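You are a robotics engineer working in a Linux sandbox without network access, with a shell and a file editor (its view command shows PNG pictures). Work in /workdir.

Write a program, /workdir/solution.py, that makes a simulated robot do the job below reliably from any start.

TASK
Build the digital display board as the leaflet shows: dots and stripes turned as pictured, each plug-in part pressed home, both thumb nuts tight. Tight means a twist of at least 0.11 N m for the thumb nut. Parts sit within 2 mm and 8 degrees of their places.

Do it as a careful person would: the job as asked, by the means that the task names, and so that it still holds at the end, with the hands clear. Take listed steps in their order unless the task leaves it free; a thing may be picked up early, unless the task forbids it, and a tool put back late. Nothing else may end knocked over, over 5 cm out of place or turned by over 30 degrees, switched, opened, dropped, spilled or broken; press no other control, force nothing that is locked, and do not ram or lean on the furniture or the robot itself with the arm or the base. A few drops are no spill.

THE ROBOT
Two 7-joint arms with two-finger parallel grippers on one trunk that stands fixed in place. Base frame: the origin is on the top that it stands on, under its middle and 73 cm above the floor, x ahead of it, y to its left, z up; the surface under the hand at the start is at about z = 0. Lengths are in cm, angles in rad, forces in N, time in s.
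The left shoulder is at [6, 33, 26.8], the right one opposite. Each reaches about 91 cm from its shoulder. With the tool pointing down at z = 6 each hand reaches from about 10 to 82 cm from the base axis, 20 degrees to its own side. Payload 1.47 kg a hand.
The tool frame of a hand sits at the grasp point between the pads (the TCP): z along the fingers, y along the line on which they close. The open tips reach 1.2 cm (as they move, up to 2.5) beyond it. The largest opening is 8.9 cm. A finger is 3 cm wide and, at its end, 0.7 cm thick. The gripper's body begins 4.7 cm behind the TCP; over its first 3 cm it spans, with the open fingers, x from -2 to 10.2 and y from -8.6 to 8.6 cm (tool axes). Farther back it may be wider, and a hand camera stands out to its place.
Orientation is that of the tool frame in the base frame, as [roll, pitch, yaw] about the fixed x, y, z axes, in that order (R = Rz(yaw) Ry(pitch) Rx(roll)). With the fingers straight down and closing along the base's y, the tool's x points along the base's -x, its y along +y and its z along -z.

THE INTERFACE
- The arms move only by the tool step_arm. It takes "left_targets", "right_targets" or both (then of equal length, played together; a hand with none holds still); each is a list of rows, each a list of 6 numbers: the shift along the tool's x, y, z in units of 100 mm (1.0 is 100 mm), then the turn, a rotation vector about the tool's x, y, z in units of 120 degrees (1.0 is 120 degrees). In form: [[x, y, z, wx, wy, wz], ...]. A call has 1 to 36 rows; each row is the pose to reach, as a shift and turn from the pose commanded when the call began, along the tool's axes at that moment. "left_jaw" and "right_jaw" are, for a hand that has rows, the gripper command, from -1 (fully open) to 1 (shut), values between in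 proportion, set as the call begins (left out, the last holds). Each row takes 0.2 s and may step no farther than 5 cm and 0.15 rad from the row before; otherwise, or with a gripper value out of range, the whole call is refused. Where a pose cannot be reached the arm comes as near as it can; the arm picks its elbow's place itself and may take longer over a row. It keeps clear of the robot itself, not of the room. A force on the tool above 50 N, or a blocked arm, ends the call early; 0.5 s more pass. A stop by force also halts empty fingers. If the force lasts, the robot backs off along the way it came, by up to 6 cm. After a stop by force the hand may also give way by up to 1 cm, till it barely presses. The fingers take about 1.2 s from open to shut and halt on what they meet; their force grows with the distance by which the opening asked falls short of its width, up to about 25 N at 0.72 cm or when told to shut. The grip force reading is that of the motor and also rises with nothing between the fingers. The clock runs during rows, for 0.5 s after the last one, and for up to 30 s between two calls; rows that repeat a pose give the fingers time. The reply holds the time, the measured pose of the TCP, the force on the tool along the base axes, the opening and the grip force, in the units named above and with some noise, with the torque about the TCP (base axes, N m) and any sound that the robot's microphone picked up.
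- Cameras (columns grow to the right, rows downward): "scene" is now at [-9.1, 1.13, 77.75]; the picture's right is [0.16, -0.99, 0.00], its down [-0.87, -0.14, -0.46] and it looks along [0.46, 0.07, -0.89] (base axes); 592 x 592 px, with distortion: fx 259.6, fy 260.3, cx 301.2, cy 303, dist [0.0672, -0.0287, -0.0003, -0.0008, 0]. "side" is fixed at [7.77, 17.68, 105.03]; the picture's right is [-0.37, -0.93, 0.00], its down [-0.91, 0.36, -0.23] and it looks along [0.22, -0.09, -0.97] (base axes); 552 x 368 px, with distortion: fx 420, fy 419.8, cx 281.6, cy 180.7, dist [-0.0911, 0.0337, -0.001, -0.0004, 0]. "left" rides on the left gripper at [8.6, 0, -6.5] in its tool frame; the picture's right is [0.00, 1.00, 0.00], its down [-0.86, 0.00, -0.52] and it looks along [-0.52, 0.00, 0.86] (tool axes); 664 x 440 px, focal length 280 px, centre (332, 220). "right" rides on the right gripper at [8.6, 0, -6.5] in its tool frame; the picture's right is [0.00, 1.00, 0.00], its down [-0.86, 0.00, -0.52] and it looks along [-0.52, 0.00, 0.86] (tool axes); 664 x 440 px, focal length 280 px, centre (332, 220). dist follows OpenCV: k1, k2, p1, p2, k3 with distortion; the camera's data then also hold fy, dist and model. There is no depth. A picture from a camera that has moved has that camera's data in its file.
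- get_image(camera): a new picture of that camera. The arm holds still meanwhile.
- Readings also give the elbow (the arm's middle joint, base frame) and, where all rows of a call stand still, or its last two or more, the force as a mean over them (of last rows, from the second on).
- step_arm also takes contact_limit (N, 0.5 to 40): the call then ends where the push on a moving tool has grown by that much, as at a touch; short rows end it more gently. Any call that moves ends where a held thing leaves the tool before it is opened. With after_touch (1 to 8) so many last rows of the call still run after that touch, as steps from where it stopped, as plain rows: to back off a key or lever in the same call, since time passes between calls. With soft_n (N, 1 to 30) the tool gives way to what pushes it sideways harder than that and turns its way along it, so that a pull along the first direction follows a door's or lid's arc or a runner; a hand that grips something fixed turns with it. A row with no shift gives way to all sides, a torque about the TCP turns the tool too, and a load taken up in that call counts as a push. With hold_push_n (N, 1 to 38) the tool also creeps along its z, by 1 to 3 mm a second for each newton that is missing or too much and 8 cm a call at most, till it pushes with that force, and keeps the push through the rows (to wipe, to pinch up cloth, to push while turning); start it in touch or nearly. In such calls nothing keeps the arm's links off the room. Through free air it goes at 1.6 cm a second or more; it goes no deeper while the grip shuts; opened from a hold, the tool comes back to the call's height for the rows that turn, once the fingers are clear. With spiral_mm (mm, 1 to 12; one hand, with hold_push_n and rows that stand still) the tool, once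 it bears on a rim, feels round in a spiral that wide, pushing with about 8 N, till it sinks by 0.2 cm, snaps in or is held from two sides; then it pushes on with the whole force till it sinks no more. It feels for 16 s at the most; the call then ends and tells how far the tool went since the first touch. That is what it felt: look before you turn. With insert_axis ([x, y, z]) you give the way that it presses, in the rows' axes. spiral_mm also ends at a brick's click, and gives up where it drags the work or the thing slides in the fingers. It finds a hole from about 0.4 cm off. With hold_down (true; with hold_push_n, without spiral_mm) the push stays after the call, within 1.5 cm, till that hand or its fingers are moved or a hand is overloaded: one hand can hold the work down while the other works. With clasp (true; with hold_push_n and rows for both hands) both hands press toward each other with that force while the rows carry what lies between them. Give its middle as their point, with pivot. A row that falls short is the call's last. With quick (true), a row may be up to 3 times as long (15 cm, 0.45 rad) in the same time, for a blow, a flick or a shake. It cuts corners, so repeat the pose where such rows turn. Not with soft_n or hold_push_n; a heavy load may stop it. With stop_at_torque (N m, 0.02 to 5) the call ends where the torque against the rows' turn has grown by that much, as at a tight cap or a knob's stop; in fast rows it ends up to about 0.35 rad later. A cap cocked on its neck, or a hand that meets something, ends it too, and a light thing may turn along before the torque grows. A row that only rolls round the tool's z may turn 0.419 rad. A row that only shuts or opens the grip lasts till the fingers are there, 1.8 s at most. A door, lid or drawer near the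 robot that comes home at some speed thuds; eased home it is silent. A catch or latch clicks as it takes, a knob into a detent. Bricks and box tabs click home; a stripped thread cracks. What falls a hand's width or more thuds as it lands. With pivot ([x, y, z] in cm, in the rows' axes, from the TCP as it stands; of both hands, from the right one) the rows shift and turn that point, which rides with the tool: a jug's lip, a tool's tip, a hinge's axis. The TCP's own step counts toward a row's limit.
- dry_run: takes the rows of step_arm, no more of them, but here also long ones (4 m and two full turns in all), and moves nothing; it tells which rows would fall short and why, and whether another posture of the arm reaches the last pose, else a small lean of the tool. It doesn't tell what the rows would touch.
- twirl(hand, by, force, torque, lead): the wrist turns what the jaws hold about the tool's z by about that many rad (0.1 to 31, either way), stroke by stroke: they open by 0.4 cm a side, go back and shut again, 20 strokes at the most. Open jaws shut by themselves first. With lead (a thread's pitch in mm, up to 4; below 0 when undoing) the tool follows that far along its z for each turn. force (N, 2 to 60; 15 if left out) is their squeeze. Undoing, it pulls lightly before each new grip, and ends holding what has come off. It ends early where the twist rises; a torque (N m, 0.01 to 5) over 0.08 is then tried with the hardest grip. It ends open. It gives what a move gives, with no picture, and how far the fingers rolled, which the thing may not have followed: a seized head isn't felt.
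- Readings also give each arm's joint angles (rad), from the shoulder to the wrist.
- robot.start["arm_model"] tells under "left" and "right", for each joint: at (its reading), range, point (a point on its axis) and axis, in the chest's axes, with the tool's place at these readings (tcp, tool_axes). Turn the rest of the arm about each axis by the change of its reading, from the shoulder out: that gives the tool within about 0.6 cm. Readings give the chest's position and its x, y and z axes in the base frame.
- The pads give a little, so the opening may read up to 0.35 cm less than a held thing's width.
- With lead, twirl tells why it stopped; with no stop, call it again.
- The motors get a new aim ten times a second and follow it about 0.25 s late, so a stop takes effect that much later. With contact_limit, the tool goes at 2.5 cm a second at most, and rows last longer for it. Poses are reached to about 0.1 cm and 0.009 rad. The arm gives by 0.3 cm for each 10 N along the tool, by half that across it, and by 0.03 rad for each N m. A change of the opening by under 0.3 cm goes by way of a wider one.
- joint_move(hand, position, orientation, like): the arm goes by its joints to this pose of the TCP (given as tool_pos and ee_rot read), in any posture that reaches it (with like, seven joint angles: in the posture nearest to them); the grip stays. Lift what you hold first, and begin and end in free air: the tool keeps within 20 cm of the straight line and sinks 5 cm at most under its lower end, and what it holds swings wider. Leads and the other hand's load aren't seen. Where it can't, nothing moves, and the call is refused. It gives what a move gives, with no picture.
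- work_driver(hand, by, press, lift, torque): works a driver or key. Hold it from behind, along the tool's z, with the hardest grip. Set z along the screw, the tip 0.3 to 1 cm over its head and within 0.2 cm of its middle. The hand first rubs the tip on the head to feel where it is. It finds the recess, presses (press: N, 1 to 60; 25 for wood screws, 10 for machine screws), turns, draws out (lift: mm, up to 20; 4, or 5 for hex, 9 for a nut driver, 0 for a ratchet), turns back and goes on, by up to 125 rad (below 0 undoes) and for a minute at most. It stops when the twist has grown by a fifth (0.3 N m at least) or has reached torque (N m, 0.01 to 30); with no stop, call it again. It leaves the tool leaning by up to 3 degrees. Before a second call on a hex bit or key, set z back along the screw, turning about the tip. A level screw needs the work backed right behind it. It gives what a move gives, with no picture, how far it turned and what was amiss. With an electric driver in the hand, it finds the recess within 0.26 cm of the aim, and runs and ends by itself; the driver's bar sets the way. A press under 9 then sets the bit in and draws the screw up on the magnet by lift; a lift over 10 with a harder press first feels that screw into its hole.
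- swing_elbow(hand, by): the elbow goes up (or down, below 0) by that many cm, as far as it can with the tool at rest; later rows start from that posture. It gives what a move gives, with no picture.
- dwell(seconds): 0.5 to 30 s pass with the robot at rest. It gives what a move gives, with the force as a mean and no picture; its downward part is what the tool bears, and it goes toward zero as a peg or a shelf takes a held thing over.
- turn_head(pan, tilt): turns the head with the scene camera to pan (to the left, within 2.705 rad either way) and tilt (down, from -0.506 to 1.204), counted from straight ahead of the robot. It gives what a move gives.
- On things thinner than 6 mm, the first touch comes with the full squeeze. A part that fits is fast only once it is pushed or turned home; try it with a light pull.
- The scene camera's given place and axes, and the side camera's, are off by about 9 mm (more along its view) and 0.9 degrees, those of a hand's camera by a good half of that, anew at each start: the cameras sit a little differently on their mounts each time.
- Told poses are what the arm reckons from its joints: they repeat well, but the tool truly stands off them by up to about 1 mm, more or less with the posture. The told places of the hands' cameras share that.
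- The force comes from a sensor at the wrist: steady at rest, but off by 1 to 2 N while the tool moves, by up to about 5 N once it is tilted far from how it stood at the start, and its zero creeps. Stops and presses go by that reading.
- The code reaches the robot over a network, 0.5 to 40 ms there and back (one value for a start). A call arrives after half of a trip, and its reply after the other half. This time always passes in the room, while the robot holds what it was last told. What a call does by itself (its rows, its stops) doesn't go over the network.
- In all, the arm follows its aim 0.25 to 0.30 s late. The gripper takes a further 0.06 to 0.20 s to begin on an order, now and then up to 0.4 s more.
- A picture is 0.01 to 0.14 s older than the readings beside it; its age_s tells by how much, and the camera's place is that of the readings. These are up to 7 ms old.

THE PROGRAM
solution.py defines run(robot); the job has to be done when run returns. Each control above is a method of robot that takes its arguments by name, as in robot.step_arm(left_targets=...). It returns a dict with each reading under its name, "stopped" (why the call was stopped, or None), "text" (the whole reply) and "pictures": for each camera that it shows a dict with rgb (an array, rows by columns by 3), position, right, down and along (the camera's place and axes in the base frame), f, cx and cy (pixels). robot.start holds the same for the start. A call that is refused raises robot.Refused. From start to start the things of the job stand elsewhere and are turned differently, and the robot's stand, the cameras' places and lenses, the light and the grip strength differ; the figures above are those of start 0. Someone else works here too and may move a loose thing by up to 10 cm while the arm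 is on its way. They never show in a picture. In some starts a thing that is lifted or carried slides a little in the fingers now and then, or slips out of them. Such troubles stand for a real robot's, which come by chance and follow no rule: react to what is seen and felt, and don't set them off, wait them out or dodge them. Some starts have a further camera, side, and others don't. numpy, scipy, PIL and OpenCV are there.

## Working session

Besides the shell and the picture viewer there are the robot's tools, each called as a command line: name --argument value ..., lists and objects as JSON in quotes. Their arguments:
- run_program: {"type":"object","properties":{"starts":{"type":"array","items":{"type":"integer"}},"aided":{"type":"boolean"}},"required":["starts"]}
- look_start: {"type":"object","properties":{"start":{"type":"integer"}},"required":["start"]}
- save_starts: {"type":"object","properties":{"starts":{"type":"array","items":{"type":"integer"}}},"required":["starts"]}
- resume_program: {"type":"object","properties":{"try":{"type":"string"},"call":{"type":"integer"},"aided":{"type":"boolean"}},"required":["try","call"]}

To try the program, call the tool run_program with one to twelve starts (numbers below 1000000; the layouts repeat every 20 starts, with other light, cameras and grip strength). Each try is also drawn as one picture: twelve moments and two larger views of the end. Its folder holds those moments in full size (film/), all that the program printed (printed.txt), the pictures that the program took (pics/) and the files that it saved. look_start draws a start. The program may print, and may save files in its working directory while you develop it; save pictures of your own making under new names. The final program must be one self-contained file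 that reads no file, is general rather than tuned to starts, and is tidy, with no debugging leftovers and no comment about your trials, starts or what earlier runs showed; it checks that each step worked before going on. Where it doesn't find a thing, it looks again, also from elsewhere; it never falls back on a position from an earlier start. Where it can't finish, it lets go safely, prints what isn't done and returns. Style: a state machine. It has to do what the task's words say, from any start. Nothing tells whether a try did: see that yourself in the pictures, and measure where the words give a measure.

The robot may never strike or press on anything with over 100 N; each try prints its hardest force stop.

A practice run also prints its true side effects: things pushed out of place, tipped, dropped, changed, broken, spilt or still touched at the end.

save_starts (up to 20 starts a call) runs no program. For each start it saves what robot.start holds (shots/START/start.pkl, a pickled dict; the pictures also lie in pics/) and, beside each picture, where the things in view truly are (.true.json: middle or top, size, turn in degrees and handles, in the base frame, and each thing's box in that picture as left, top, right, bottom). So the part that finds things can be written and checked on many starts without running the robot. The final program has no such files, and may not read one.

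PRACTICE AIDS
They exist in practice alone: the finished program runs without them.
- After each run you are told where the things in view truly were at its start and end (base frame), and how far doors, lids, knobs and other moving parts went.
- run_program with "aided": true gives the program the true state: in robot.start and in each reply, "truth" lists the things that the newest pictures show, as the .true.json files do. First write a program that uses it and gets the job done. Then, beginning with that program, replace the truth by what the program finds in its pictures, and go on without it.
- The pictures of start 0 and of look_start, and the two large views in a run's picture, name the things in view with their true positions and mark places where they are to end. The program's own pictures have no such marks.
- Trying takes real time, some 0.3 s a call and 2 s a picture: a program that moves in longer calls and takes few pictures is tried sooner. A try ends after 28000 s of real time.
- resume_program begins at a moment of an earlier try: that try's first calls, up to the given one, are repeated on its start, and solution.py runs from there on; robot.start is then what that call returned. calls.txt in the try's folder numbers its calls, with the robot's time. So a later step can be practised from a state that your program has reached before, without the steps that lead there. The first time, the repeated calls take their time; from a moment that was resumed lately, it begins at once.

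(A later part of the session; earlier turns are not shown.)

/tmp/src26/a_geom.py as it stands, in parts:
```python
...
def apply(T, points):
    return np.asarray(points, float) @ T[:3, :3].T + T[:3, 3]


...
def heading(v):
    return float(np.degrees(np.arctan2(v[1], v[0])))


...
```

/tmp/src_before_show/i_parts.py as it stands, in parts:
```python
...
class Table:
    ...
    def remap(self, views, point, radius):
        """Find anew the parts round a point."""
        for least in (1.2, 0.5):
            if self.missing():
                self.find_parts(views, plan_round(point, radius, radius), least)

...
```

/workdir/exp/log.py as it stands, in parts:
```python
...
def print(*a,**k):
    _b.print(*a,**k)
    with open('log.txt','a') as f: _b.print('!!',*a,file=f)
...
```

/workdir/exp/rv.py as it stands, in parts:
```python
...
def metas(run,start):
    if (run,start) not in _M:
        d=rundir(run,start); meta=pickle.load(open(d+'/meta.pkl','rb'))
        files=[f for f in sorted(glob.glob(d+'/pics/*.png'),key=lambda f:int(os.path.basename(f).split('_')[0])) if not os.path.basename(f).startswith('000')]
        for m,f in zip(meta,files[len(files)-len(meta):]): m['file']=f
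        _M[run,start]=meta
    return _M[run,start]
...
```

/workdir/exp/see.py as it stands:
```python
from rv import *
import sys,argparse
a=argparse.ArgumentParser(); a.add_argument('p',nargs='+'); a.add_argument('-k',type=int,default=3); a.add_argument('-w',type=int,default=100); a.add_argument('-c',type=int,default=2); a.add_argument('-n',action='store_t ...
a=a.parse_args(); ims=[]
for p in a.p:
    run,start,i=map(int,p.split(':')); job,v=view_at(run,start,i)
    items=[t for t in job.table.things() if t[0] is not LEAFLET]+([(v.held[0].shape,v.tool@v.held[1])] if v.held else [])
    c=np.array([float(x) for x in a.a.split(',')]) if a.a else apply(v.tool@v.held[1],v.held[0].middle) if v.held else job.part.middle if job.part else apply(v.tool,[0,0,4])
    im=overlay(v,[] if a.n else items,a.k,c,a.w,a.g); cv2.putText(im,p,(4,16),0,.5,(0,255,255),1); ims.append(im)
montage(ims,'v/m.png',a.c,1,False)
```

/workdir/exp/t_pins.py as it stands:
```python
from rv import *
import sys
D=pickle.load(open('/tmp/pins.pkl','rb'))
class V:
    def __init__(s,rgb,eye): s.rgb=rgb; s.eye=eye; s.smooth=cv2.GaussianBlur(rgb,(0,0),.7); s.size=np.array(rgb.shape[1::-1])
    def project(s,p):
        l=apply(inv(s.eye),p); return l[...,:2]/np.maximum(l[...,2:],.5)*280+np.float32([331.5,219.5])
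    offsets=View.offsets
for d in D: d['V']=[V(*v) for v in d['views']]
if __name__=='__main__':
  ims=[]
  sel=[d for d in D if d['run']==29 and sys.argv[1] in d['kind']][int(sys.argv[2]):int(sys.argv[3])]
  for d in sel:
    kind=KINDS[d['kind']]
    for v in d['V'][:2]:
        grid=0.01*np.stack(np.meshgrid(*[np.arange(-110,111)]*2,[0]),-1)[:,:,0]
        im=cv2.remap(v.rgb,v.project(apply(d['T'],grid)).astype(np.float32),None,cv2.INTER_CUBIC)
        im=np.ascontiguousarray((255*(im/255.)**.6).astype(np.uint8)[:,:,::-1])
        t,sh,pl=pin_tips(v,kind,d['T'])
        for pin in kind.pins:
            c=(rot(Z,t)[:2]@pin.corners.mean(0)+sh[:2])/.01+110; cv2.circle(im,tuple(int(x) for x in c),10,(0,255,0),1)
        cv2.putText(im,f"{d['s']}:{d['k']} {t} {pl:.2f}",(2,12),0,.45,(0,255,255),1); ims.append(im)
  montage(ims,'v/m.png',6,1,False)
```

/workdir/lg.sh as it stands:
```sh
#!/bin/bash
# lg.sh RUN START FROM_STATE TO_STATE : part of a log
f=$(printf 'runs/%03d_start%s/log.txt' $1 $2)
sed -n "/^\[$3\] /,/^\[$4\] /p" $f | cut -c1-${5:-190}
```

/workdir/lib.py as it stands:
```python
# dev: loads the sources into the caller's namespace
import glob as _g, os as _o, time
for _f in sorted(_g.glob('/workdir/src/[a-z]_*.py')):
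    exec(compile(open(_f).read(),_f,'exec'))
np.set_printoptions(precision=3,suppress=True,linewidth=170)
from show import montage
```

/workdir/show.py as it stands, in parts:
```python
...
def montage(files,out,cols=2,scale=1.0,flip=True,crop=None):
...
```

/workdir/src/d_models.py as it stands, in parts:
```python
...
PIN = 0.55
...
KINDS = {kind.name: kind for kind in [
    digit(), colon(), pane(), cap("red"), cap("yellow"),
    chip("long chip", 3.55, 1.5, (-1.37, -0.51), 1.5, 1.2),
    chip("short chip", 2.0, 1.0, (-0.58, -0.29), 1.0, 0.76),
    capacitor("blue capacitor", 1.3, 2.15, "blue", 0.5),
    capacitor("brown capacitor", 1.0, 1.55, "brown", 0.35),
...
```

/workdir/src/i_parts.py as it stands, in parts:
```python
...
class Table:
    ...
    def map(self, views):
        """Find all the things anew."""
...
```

View /workdir/v/m.png

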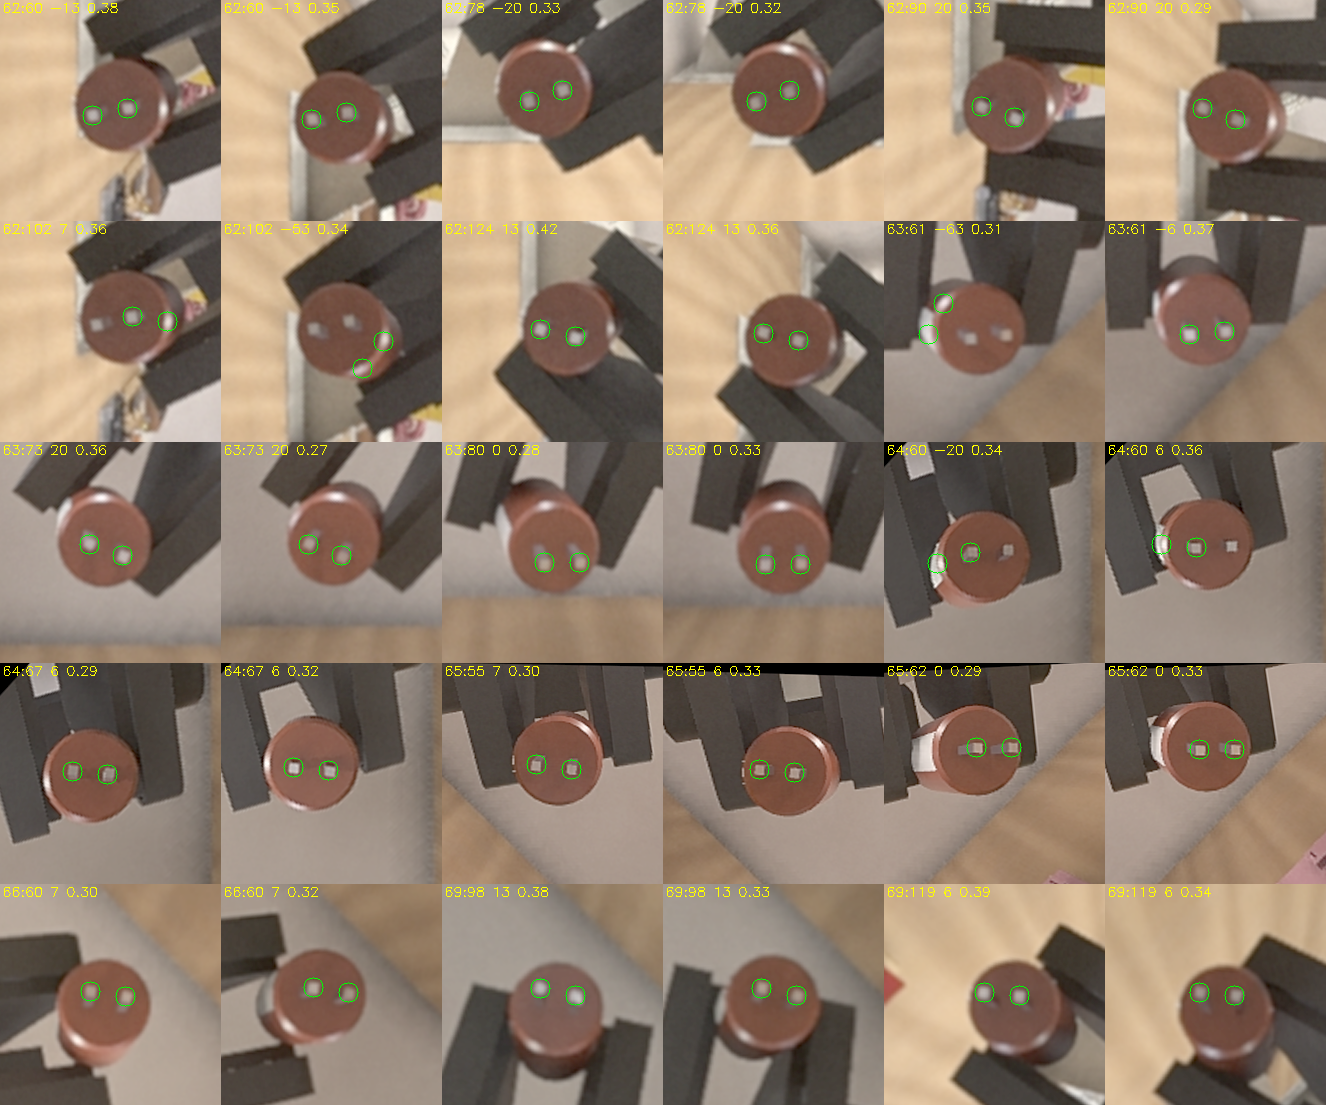

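```bash
cd /workdir && ./lg.sh 29 69 117 124 230; grep -n "SEAT blue" runs/029_start74/log.txt; ./lg.sh 29 74 83 85 230
```

```text
[117] call 490 PLAN brown capacitor 
[118] call 490 PICK brown capacitor right cost 4.2 w 1.0 gap 0.45 119/68/-0 > -55/-22/0 seats=True at [ 39.4 -32.3   0.5]
   #491 877 st r1  p=[43.74,-30.9,10.97] F=[0.5,-0.1,0.2] w=8.88  
   #492 878 jo r0 dq=0.00 p=[46.3,-33.9,16.89] F=[0.6,0.2,0.0] w=8.88  
   #493 880 jo r0 dq=0.08 p=[47.86,-36.1,23.52] F=[1.0,0.3,-0.2] w=8.88  
   #494 882 jo r0 dq=0.04 p=[44.16,-36.25,15.0] F=[1.7,0.6,-0.3] w=8.88  
   #495 884 jo r0 dq=0.02 p=[40.86,-34.89,10.51] F=[2.9,0.9,-1.2] w=8.88  
   #496 886 st r3 jaw=0.57 p=[40.84,-34.86,7.3] F=[2.9,0.6,-1.4] w=1.89  
   #497 888 st r7 lim=6 p=[40.78,-34.84,4.69] F=[3.1,1.3,-0.8] w=1.89  
   #498 889 st r3  p=[40.78,-34.85,4.7] F=[3.0,1.1,-1.1] w=1.89  
   #499 pic 105 right e=[-0.06  0.    0.03] [ 0 -4 -2]
  . track [-0.01  0.02  0.  ] m 3.9 s 0.61
   #500 892 st r10 lim=4 p=[40.88,-34.87,2.46] F=[2.6,0.7,-1.2] w=1.89  
   #501 894 st r2 jaw=1.0 p=[40.88,-34.87,2.46] F=[2.7,0.8,-1.5] w=1.0  
   #502 896 st r7  p=[40.88,-34.86,4.97] F=[2.7,1.2,-1.3] w=1.0  
[119] call 502 SHOW brown capacitor 
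   #503 899 st r14  p=[36.34,-3.04,20.89] F=[3.1,1.1,-0.7] w=1.0  
   #504 901 jo l0 dq=0.01 p=[27.43,19.17,20.3] F=[0.3,-0.8,0.1] w=8.88  
   #505 903 jo l0 dq=0.00 p=[27.21,8.64,19.59] F=[1.7,-0.7,0.3] w=8.88  
   #506 905 jo l0 dq=0.09 p=[30.69,5.33,14.81] F=[2.7,-0.7,0.6] w=8.88  
   #507 906 st l3 jaw=-1.0 p=[30.7,5.33,14.83] F=[2.6,-0.6,0.8] w=8.88  
   #508 907 st l3  p=[30.73,0.9,13.66] F=[2.7,-0.8,0.7] w=8.88  
   #509 pic 106 left e=[-0.04 -0.03 -0.01] [ 2  1 -3]
   #510 908 st l3  p=[30.72,0.06,13.65] F=[2.9,-0.6,0.6] w=8.88  
   #511 pic 107 left e=[ 0.04  0.05 -0.02] [-3  2  4]
   #512 909 st l1  p=[30.63,0.05,14.73] F=[2.7,-0.4,0.8] w=8.88  
   #513 911 jo l0 dq=0.03 p=[27.11,0.61,18.02] F=[2.0,-0.9,0.1] w=8.88  
   #514 912 jo l0 dq=0.03 p=[26.27,6.12,18.26] F=[0.9,-1.0,-0.2] w=8.88  
   #515 914 jo l0 dq=0.01 p=[29.93,15.76,18.75] F=[0.3,-0.7,-0.1] w=8.88  
   #516 915 jo l0 dq=0.01 p=[35.95,28.11,23.88] F=[0.2,0.2,0.1] w=8.88  
   #517 917 jo l0 dq=0.03 p=[32.33,16.6,19.52] F=[0.2,-0.4,-0.1] w=8.88  
   #518 918 jo l0 dq=0.04 p=[31.69,7.92,18.82] F=[1.1,-1.2,-0.1] w=8.88  
   #519 920 jo l0 dq=0.04 p=[34.74,3.7,18.04] F=[1.8,-0.6,0.3] w=8.88  
   #520 921 jo l0 dq=0.04 p=[39.32,4.65,14.24] F=[2.6,-0.6,0.8] w=8.88  
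   #521 922 st l3  p=[39.31,4.66,14.25] F=[2.6,-0.5,1.1] w=8.88  
   #522 pic 108 left e=[-0.04 -0.01  0.04] [ 1 -3 -2]
   #523 926 jo l0 dq=0.04 p=[41.22,2.34,30.97] F=[2.7,-0.7,0.7] w=8.88  
   #524 930 jo l0 dq=0.05 p=[36.01,5.37,13.79] F=[1.3,-1.0,0.6] w=8.88  
   #525 931 st l3  p=[35.99,5.37,13.78] F=[1.1,-1.0,0.6] w=8.88  
   #526 pic 109 left e=[ 0.01 -0.   -0.01] [2 0 4]
   #527 933 st l7  p=[32.68,4.71,14.22] F=[2.0,-1.1,-0.2] w=8.88  
   #528 pic 110 left e=[0.06 0.04 0.01] [-6 -5 -4]
   #529 935 st l5  p=[30.63,5.31,14.8] F=[2.4,-0.9,0.4] w=8.88  
   #530 937 jo l0 dq=0.01 p=[27.29,8.72,19.42] F=[1.5,-0.9,-0.1] w=8.88  
   #531 938 jo l0 dq=0.01 p=[27.49,19.28,20.23] F=[0.1,-0.6,-0.6] w=8.88  
   #532 940 jo l0 dq=0.01 p=[29.98,35.28,25.97] F=[0.1,0.1,0.2] w=8.88  
  . pins (np.int64(6), np.int64(6)) [[0.1, 0.0, 0.0], [0.06, 0.0, 0.0]] [0.4  0.34]
  . stripe 0.0 -2.1
[120] call 532 SEAT brown capacitor 
   #533 943 jo r0 dq=0.01 p=[29.57,-7.45,13.93] F=[1.9,0.9,-0.3] w=1.0  
   #534 946 jo r0 dq=0.01 p=[27.84,-11.25,11.0] F=[0.6,0.4,0.3] w=1.0  
   #535 947 st r3  p=[27.75,-11.25,7.88] F=[0.9,0.2,0.0] w=1.0  
   #536 949 st r6 lim=6 p=[27.79,-11.24,5.83] F=[0.9,0.3,-0.1] w=1.0  
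   #537 pic 111 right e=[-0.    0.01  0.05] [0 2 2]
   #538 951 st r6  p=[27.74,-11.15,5.38] F=[1.1,0.3,0.5] w=1.0  
   #539 954 st r18 lim=9.0 p=[27.73,-11.17,4.77] F=[0.6,0.2,-0.1] w=1.0 row 13: touch 
  . push 0.14 False
   #540 956 st r13 lim=14.0 p=[27.78,-11.15,4.53] F=[1.0,0.3,0.9] w=1.0 row 10: touch 
  . push on -0.1 False
   #541 958 st r2 jaw=0.68 p=[27.66,-11.18,4.52] F=[1.3,0.3,-0.2] w=1.49  
   #542 959 st r5  p=[27.71,-11.22,7.03] F=[1.0,0.2,0.1] w=1.49  
[121] call 542 VERIFY brown capacitor 
   #543 pic 112 right e=[-0.01 -0.01 -0.01] [ 4 -1 -4]
  . shows [0.03 0.03 0.  ] m 1.3 s 0.70
[122] call 543 PRESS brown capacitor 
   #544 965 st r24 jaw=1.0 p=[27.04,-10.04,10.95] F=[0.0,0.1,0.7] w=0.0  
   #545 969 st r13 jaw=1.0 p=[26.82,-9.55,7.36] F=[0.1,-0.1,1.1] w=0.0  
   #546 970 st r2 lim=6 p=[26.72,-9.45,7.11] F=[0.2,0.2,0.5] w=0.0  
   #547 975 st r23 lim=18.0 p=[26.77,-9.4,6.15] F=[0.7,-0.3,2.5] w=0.0 row 22: touch 
  . press 0.0
   #548 976 st r2  p=[26.72,-9.47,8.64] F=[0.2,0.2,0.5] w=0.0  
[123] call 548 CHOOSE brown capacitor 
[124] call 548 INSPECT blue capacitor 
551:[83] call 410 SEAT blue capacitor 
[83] call 410 SEAT blue capacitor 
   #411 721 jo l0 dq=0.05 p=[33.7,-1.82,12.31] F=[0.6,1.2,0.2] w=1.29  
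   #412 722 jo l0 dq=0.12 p=[31.74,-6.69,12.87] F=[0.7,-0.1,0.4] w=1.29  
   #413 724 jo l0 dq=0.05 p=[29.8,-1.09,10.97] F=[-0.4,-1.4,-0.3] w=1.29  
   #414 725 st l3  p=[29.8,-1.07,8.63] F=[0.2,-1.8,-0.3] w=1.29  
   #415 727 st l6 lim=6 p=[29.8,-1.06,6.52] F=[-0.2,-1.4,-0.2] w=1.29  
   #416 pic 91 left e=[ 0.01 -0.01 -0.01] [0 0 0]
   #417 729 st l5  p=[29.76,-1.04,6.21] F=[0.0,-1.5,0.0] w=1.29  
   #418 732 st l18 lim=9.0 p=[29.82,-1.11,5.62] F=[-0.3,-1.5,0.6] w=1.29 row 15: touch 
  . push 0.24 False
   #419 735 st l2 n=14.0 mm=4 axi=[0.3826834323650896,2.083498608790415e-18,0.9238795325112867] p=[29.87,-1.11,5.29] F=[-0.5,-1.3,0.9] w=1.29 row 2: it sank and bears again, or is held from two sides the left tool went since the f
  . spiral -0.09 [ 0.06 -0.06] True
   #420 736 st l2 jaw=0.61 p=[29.87,-1.11,5.28] F=[0.1,-1.6,-0.4] w=1.78  
   #421 737 st l5  p=[29.88,-1.16,7.78] F=[-0.1,-1.5,-0.1] w=1.78  
[84] call 421 VERIFY blue capacitor 
   #422 pic 92 left e=[ 0.01 -0.05 -0.01] [ 0 -2  0]
[85] call 422 CHOOSE blue capacitor 
```

```bash
cd /workdir && cat > exp/yaws.py <<'E'
from rv import *
import sys
run=int(sys.argv[1])
for d in sorted(glob.glob(f'runs/{run:03d}_start*')):
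    s=int(d.split('start')[1]); ms=metas(run,s); tr={}
    for m in ms:
        for t in m['truth'] or []:
            if 'capacitor' in t['name'] and abs(t['centre'][2]-(3.0 if 'blue' in t['name'] else 2.7))<.15 and t['tilt']<10:
                l=tr.setdefault(t['name'][:5],[]); e=(t['yaw'],t['tilt'])
                if not l or l[-1][1:]!=e: l.append((m['state'],*e))
    print(s,tr)
E
./py exp/yaws.py 29 | cut -c1-330; ./py exp/yaws.py 26 | cut -c1-330
```

```text
62 {'brown': [(126, -89.0, 0)]}
63 {'brown': [(82, -89.0, 1), (103, -89.0, 0), (179, -88.0, 1), (200, -88.0, 0), (228, -87.0, 1)], 'blue ': [(89, -91.0, 1), (103, -90.0, 1), (172, -90.0, 0)]}
64 {'brown': [(69, -93.0, 1), (116, -93.0, 0), (128, -92.0, 0), (134, -93.0, 0), (179, -92.0, 0), (185, -93.0, 0), (187, -92.0, 0), (193, -93.0, 0)], 'blue ': [(109, -89.0, 1), (116, -89.0, 0), (179, -89.0, 1)]}
65 {'brown': [(64, -90.0, 0), (163, -90.0, 1), (167, -90.0, 0)], 'blue ': [(71, -90.0, 0)]}
66 {'brown': [(62, -89.0, 1), (69, -89.0, 0), (107, -89.0, 2), (110, -89.0, 1), (114, -90.0, 1), (120, -90.0, 0), (140, -89.0, 0), (146, -90.0, 0)], 'blue ': [(69, -89.0, 1), (82, -89.0, 0)]}
69 {'brown': [(121, -66.0, 0), (124, -67.0, 0), (133, -68.0, 0), (134, -70.0, 0), (148, -72.0, 0), (154, -73.0, 0), (166, -74.0, 0)], 'blue ': [(134, -91.0, 3)]}
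70 {'brown': [(66, -85.0, 0), (101, -86.0, 0), (106, -86.0, 1), (157, -86.0, 2), (165, -87.0, 3)], 'blue ': [(87, -92.0, 0), (119, -91.0, 0), (125, -92.0, 0), (137, -91.0, 0), (149, -92.0, 0), (155, -91.0, 0)]}
73 {'brown': [(66, -92.0, 2), (141, -91.0, 2), (147, -92.0, 2), (153, -91.0, 2), (155, -91.0, 1), (192, -91.0, 0), (201, -90.0, 0), (210, -91.0, 0)], 'blue ': [(85, -91.0, 0), (123, -90.0, 0)]}
74 {'brown': [(77, -89.0, 1), (121, -89.0, 0)], 'blue ': [(84, -75.0, 0), (97, -77.0, 0), (98, -80.0, 0), (109, -81.0, 0), (133, -82.0, 0), (166, -83.0, 0)]}
75 {'brown': [(71, -90.0, 1), (83, -90.0, 0), (133, -91.0, 0), (151, -90.0, 0), (157, -91.0, 0), (163, -90.0, 0)], 'blue ': [(83, -90.0, 0)]}
77 {}
79 {'brown': [(68, -89.0, 1), (86, -89.0, 0)], 'blue ': [(80, -91.0, 1)]}
120 {'brown': [(105, -90.0, 1), (111, -90.0, 0)], 'blue ': [(112, -90.0, 0)]}
41 {'brown': [(132, -91.0, 1), (182, -91.0, 0)], 'blue ': [(154, -89.0, 1), (167, -89.0, 0), (182, -89.0, 1), (191, -90.0, 1), (215, -89.0, 1), (246, -90.0, 1), (256, -90.0, 2)]}
47 {}
48 {'brown': [(74, -87.0, 2), (81, -87.0, 1), (107, -88.0, 1), (119, -87.0, 0), (125, -87.0, 1), (131, -87.0, 0), (137, -88.0, 0)], 'blue ': [(81, -90.0, 1), (95, -90.0, 0)]}
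51 {'brown': [(67, -90.0, 1), (73, -90.0, 0), (158, -90.0, 1), (162, -90.0, 0)], 'blue ': [(74, -88.0, 0), (106, -89.0, 0)]}
52 {}
57 {}
59 {}
```

```bash
cd /workdir && cat > exp/held_err.py <<'E'
from rv import *
import sys
run=int(sys.argv[1]); names={'digit':'digit module','colon':'colon module','relay':'orange relay','buzzer':'buzzer module','fuse':'white fuse','cell':'coin cell','spacer':'white spacer','pane':'red window pane'}
for s in map(int,sys.argv[3:]):
    for i,m in enumerate(metas(run,s)):
        if m['tag'].startswith('SEAT') and m['held'] and sys.argv[2] in m['held'][0]:
            k=KINDS[m['held'][0]]; T=m['T'][m['cam']]@m['held'][1]; c=apply(T,k.shape.corners.mean(0)*0+[0,0,(k.size[2]+PIN*bool(k.pins))/2])
            tr=[t for t in m['truth'] if t['name']==names.get(k.name,k.name) and np.linalg.norm(t['centre']-c)<2]
            print(s,i,k.name,c.round(2),round(heading(T[:3,0])),[(t['centre'],t['yaw'],t['tilt']) for t in tr])
E
./py exp/held_err.py 29 capac 62 63 64 65 66 69 70 73 74 75 79; ./py exp/see.py 29:69:111 29:69:112 29:74:91 29:74:92 -w 70 -k 4 -c 2
```

```text
62 122 brown capacitor [ 21.71 -14.56   3.86] -90 [([21.7, -14.6, 3.9], -89.0, 0)]
63 86 brown capacitor [ 31.69 -14.54   3.81] -90 [([31.7, -14.6, 3.7], -91.0, 3)]
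63 96 blue capacitor [ 31.83 -11.11   4.17] -90 [([31.9, -11.1, 4.2], -90.0, 1)]
64 77 brown capacitor [31.72 -9.55  3.88] -90 [([31.8, -9.4, 3.8], -92.0, 6)]
64 122 blue capacitor [31.67 -6.05  4.18] -90 [([31.7, -6.0, 4.2], -90.0, 1)]
65 74 brown capacitor [31.52 -4.52  3.83] -90 [([31.5, -4.5, 3.9], -91.0, 3)]
65 84 blue capacitor [31.65 -1.17  4.13] -90 [([31.7, -1.2, 4.2], -90.0, 0)]
66 69 brown capacitor [31.74 -9.52  3.86] -90 [([31.8, -9.5, 3.9], -89.0, 0)]
66 79 blue capacitor [31.75 -6.12  4.3 ] -90 [([31.9, -6.2, 4.3], -90.0, 2)]
69 111 brown capacitor [26.83 -9.54  3.9 ] -90 [([26.9, -9.6, 4.0], -65.0, 1)]
69 124 blue capacitor [26.72 -6.12  4.13] -90 [([26.7, -6.1, 4.1], -91.0, 2)]
70 73 brown capacitor [ 31.78 -14.52   3.82] -90 [([31.8, -14.5, 3.9], -85.0, 1)]
70 99 blue capacitor [ 31.78 -11.16   4.11] -90 [([31.8, -11.2, 4.1], -90.0, 2)]
73 73 brown capacitor [ 31.74 -19.54   3.84] -90 [([31.7, -19.6, 3.8], -92.0, 2)]
73 94 blue capacitor [ 31.9  -16.05   4.19] -90 [([31.9, -16.0, 4.2], -90.0, 0)]
74 81 brown capacitor [31.69 -4.58  3.83] -90 [([31.7, -4.7, 3.8], -90.0, 4)]
74 91 blue capacitor [31.74 -1.18  4.14] -90 [([31.7, -1.2, 4.2], -72.0, 1)]
75 81 brown capacitor [ 26.7  -14.52   3.83] -90 [([26.8, -14.5, 3.8], -90.0, 1)]
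75 94 blue capacitor [ 26.69 -11.07   4.14] -90 [([26.7, -11.1, 4.2], -89.0, 0)]
79 73 brown capacitor [ 31.81 -14.55   3.85] -90 [([31.8, -14.4, 3.7], -89.0, 4)]
79 86 blue capacitor [ 31.87 -11.17   4.16] -90 [([31.9, -11.1, 4.1], -91.0, 2)]
```

View /workdir/v/m.png

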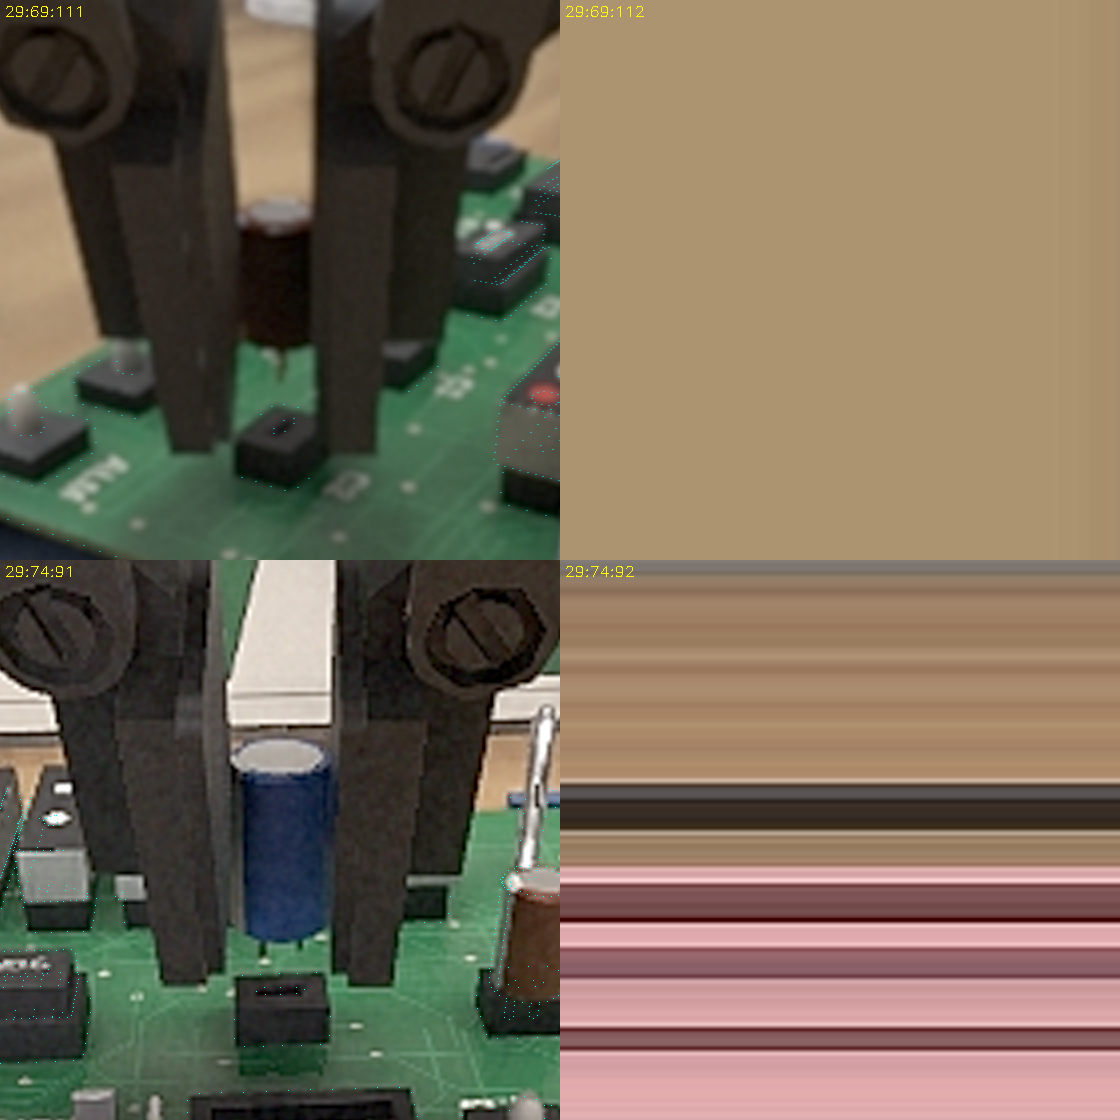

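```bash
cd /workdir && cat > exp/t_p2.py <<'E'
from t_pins import *
ims=[]
for d in D:
  if (d['s'],d['k']) in ((69,119),(74,82),(70,64),(62,124)):
    kind=KINDS[d['kind']]
    for v in (d['V']+[None]*5)[:5]:
        if v is None: ims.append(np.zeros((261,261,3),np.uint8)); continue
        grid=0.01*np.stack(np.meshgrid(*[np.arange(-130,131)]*2,[0]),-1)[:,:,0]
        im=cv2.remap(v.rgb,v.project(apply(d['T'],grid)).astype(np.float32),None,cv2.INTER_CUBIC)
        im=np.ascontiguousarray((255*(im/255.)**.6).astype(np.uint8)[:,:,::-1]); ims.append(im)
    print(d['s'],[[(t['centre'],t['yaw'],t['tilt']) for t in tr if t['name']==d['kind']] for tr in d['truth']])
montage(ims,'v/m.png',5,1,False)
E
./py exp/t_p2.py; ./lg.sh 29 74 81 83 150
```

```text
62 [[([35.9, -1.1, 19.0], 180.0, 90)], [([35.9, -1.1, 19.0], 180.0, 90)], [([35.9, -1.1, 19.0], 180.0, 90)], [([35.9, -1.1, 19.0], 180.0, 90)], [([35.9, -1.1, 19.0], 180.0, 90)]]
69 [[([36.0, -1.1, 19.0], 1.0, 90)], [([36.0, -1.1, 19.0], 1.0, 90)], [([36.0, -1.1, 19.0], 1.0, 90)], [([36.0, -1.1, 19.0], 1.0, 90)], [([36.0, -1.1, 19.0], 0.0, 90)]]
70 [[([36.0, 1.2, 19.0], 179.0, 90)], [([36.0, 1.2, 19.0], 179.0, 90)], [([36.0, 1.1, 19.0], 179.0, 90)], [([36.0, 1.1, 19.0], 179.0, 90)], [([36.0, 1.1, 19.0], 179.0, 90)]]
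74 [[([36.0, 1.4, 19.1], 0.0, 90)], [([36.0, 1.4, 19.1], 0.0, 90)], [([36.0, 1.4, 19.1], 0.0, 90)], [([36.0, 1.4, 19.1], 0.0, 90)], [([36.0, 1.4, 19.1], 0.0, 90)]]
[81] call 367 PICK blue capacitor left cost 5.9 w 1.3 gap 0.45 -149/67/-0 > 176/-22/0 seats=True at [42.8 34.1  0.6]
   #368 657 st l1  p=[41.08,38.16,11.04] F=[-1.1,-0.5,0.3] w=8.88  
   #369 658 jo l0 dq=0.01 p=[43.28,39.51,9.43] F=[-1.5,1.4,0.1] w=8.88  
   #370 659 jo l0 dq=0.00 p=[44.75,37.02,8.4] F=[-1.3,3.9,0.0] w=8.88  
   #371 660 jo l0 dq=0.01 p=[46.01,36.0,10.51] F=[-0.2,5.8,0.4] w=8.88  
   #372 663 st l3 jaw=0.51 p=[46.0,35.97,7.27] F=[-0.3,6.0,-0.2] w=2.26  
   #373 665 st l7 lim=6 p=[46.03,35.98,4.77] F=[0.0,5.8,-0.1] w=2.26  
   #374 666 st l3  p=[46.03,35.98,4.78] F=[-0.2,5.8,-0.1] w=2.26  
   #375 pic 85 left e=[ 0.01 -0.02 -0.01] [ 0  1 -1]
  . track [0.05 0.02 0.  ] m 3.7 s 0.74
   #376 668 st l10 lim=4 p=[46.06,36.04,2.55] F=[-0.1,5.6,0.2] w=2.26  
   #377 670 st l2 jaw=1.0 p=[46.06,36.04,2.55] F=[-0.2,5.9,0.4] w=1.29  
   #378 672 st l7  p=[46.04,36.03,5.11] F=[-0.6,6.0,-0.4] w=1.29  
[82] call 378 SHOW blue capacitor 
   #379 673 st l2  p=[46.02,36.03,10.49] F=[-0.6,5.9,-0.4] w=1.29  
   #380 674 jo l0 dq=0.01 p=[44.2,32.03,16.21] F=[-1.1,4.3,0.0] w=1.29  
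   #381 676 jo l0 dq=0.09 p=[40.44,29.97,21.34] F=[-1.2,1.7,-0.2] w=1.29  
   #382 677 jo l0 dq=0.01 p=[36.03,28.01,23.72] F=[-0.8,0.0,0.0] w=1.29  
   #383 679 jo l0 dq=0.01 p=[47.05,27.23,19.97] F=[-0.6,-1.6,-0.7] w=1.29  
   #384 680 jo l0 dq=0.02 p=[52.74,16.46,22.15] F=[0.7,-2.0,-0.6] w=1.29  
   #385 682 jo l0 dq=0.03 p=[45.67,8.94,16.5] F=[1.2,-0.5,-0.2] w=1.29  
   #386 683 jo l0 dq=0.07 p=[34.52,3.74,20.3] F=[1.9,1.9,0.0] w=1.29  
   #387 684 st l3  p=[34.54,3.75,20.29] F=[1.8,1.7,0.1] w=1.29  
   #388 686 jo r0 dq=0.01 p=[34.0,-27.1,21.63] F=[0.6,-1.0,-1.0] w=8.88  
   #389 688 jo r0 dq=0.06 p=[37.25,-14.5,19.82] F=[0.9,-1.3,-1.5] w=8.88  
   #390 690 jo r0 dq=0.02 p=[41.25,-5.34,14.89] F=[0.9,-1.7,-1.5] w=8.88  
   #391 691 st r3 jaw=-1.0 p=[41.25,-5.46,14.87] F=[1.0,-1.7,-1.7] w=8.88  
   #392 692 st r3  p=[41.11,-1.03,13.65] F=[0.9,-1.8,-1.7] w=8.88  
   #393 pic 86 right e=[-0.1  -0.06 -0.06] [3 0 6]
   #394 693 st r3  p=[41.36,-0.07,13.77] F=[0.8,-1.6,-1.6] w=8.88  
   #395 pic 87 right e=[ 0.06 -0.02  0.06] [-1  0 -6]
   #396 694 st r1  p=[41.36,-0.05,14.66] F=[1.0,-1.5,-1.7] w=8.88  
   #397 697 jo r0 dq=0.03 p=[41.82,-1.28,29.33] F=[0.7,-1.4,-1.7] w=8.88  
   #398 701 jo r0 dq=0.01 p=[32.61,-4.79,14.22] F=[0.9,-1.5,-1.3] w=8.88  
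   #399 702 st r3  p=[32.63,-4.77,14.24] F=[0.7,-1.6,-1.2] w=8.88  
   #400 pic 88 right e=[-0.   -0.06 -0.01] [-1  2 -5]
   #401 704 st r7  p=[35.94,-5.43,13.8] F=[0.6,-1.0,-1.6] w=8.88  
   #402 pic 89 right e=[-0.05 -0.02 -0.03] [-1 -3  4]
   #403 708 jo r0 dq=0.02 p=[41.33,-2.44,30.52] F=[0.9,-1.5,-1.8] w=8.88  
   #404 711 jo r0 dq=0.07 p=[39.4,-4.74,14.19] F=[1.2,-1.4,-1.5] w=8.88  
   #405 713 st r3  p=[39.41,-4.74,14.21] F=[0.9,-1.5,-1.6] w=8.88  
   #406 pic 90 right e=[ 0.05 -0.03 -0.04] [ 0 -2  2]
   #407 714 st r5  p=[41.24,-5.35,14.9] F=[0.8,-1.4,-1.6] w=8.88  
   #408 716 jo r0 dq=0.12 p=[37.36,-14.61,19.57] F=[0.5,-1.4,-1.4] w=8.88  
   #409 718 jo r0 dq=0.01 p=[34.22,-27.37,21.5] F=[0.4,-0.9,-0.7] w=8.88  
   #410 719 jo r0 dq=0.01 p=[29.89,-41.97,25.93] F=[0.2,-0.6,-0.8] w=8.88  
  . pins (np.int64(0), np.int64(0)) [[0.02, -0.02, 0.0], [0.06, -0.06, 0.0]] [0.31 0.24]
  . stripe 0.0 -1.9
[83] call 410 SEAT blue capacitor 
```

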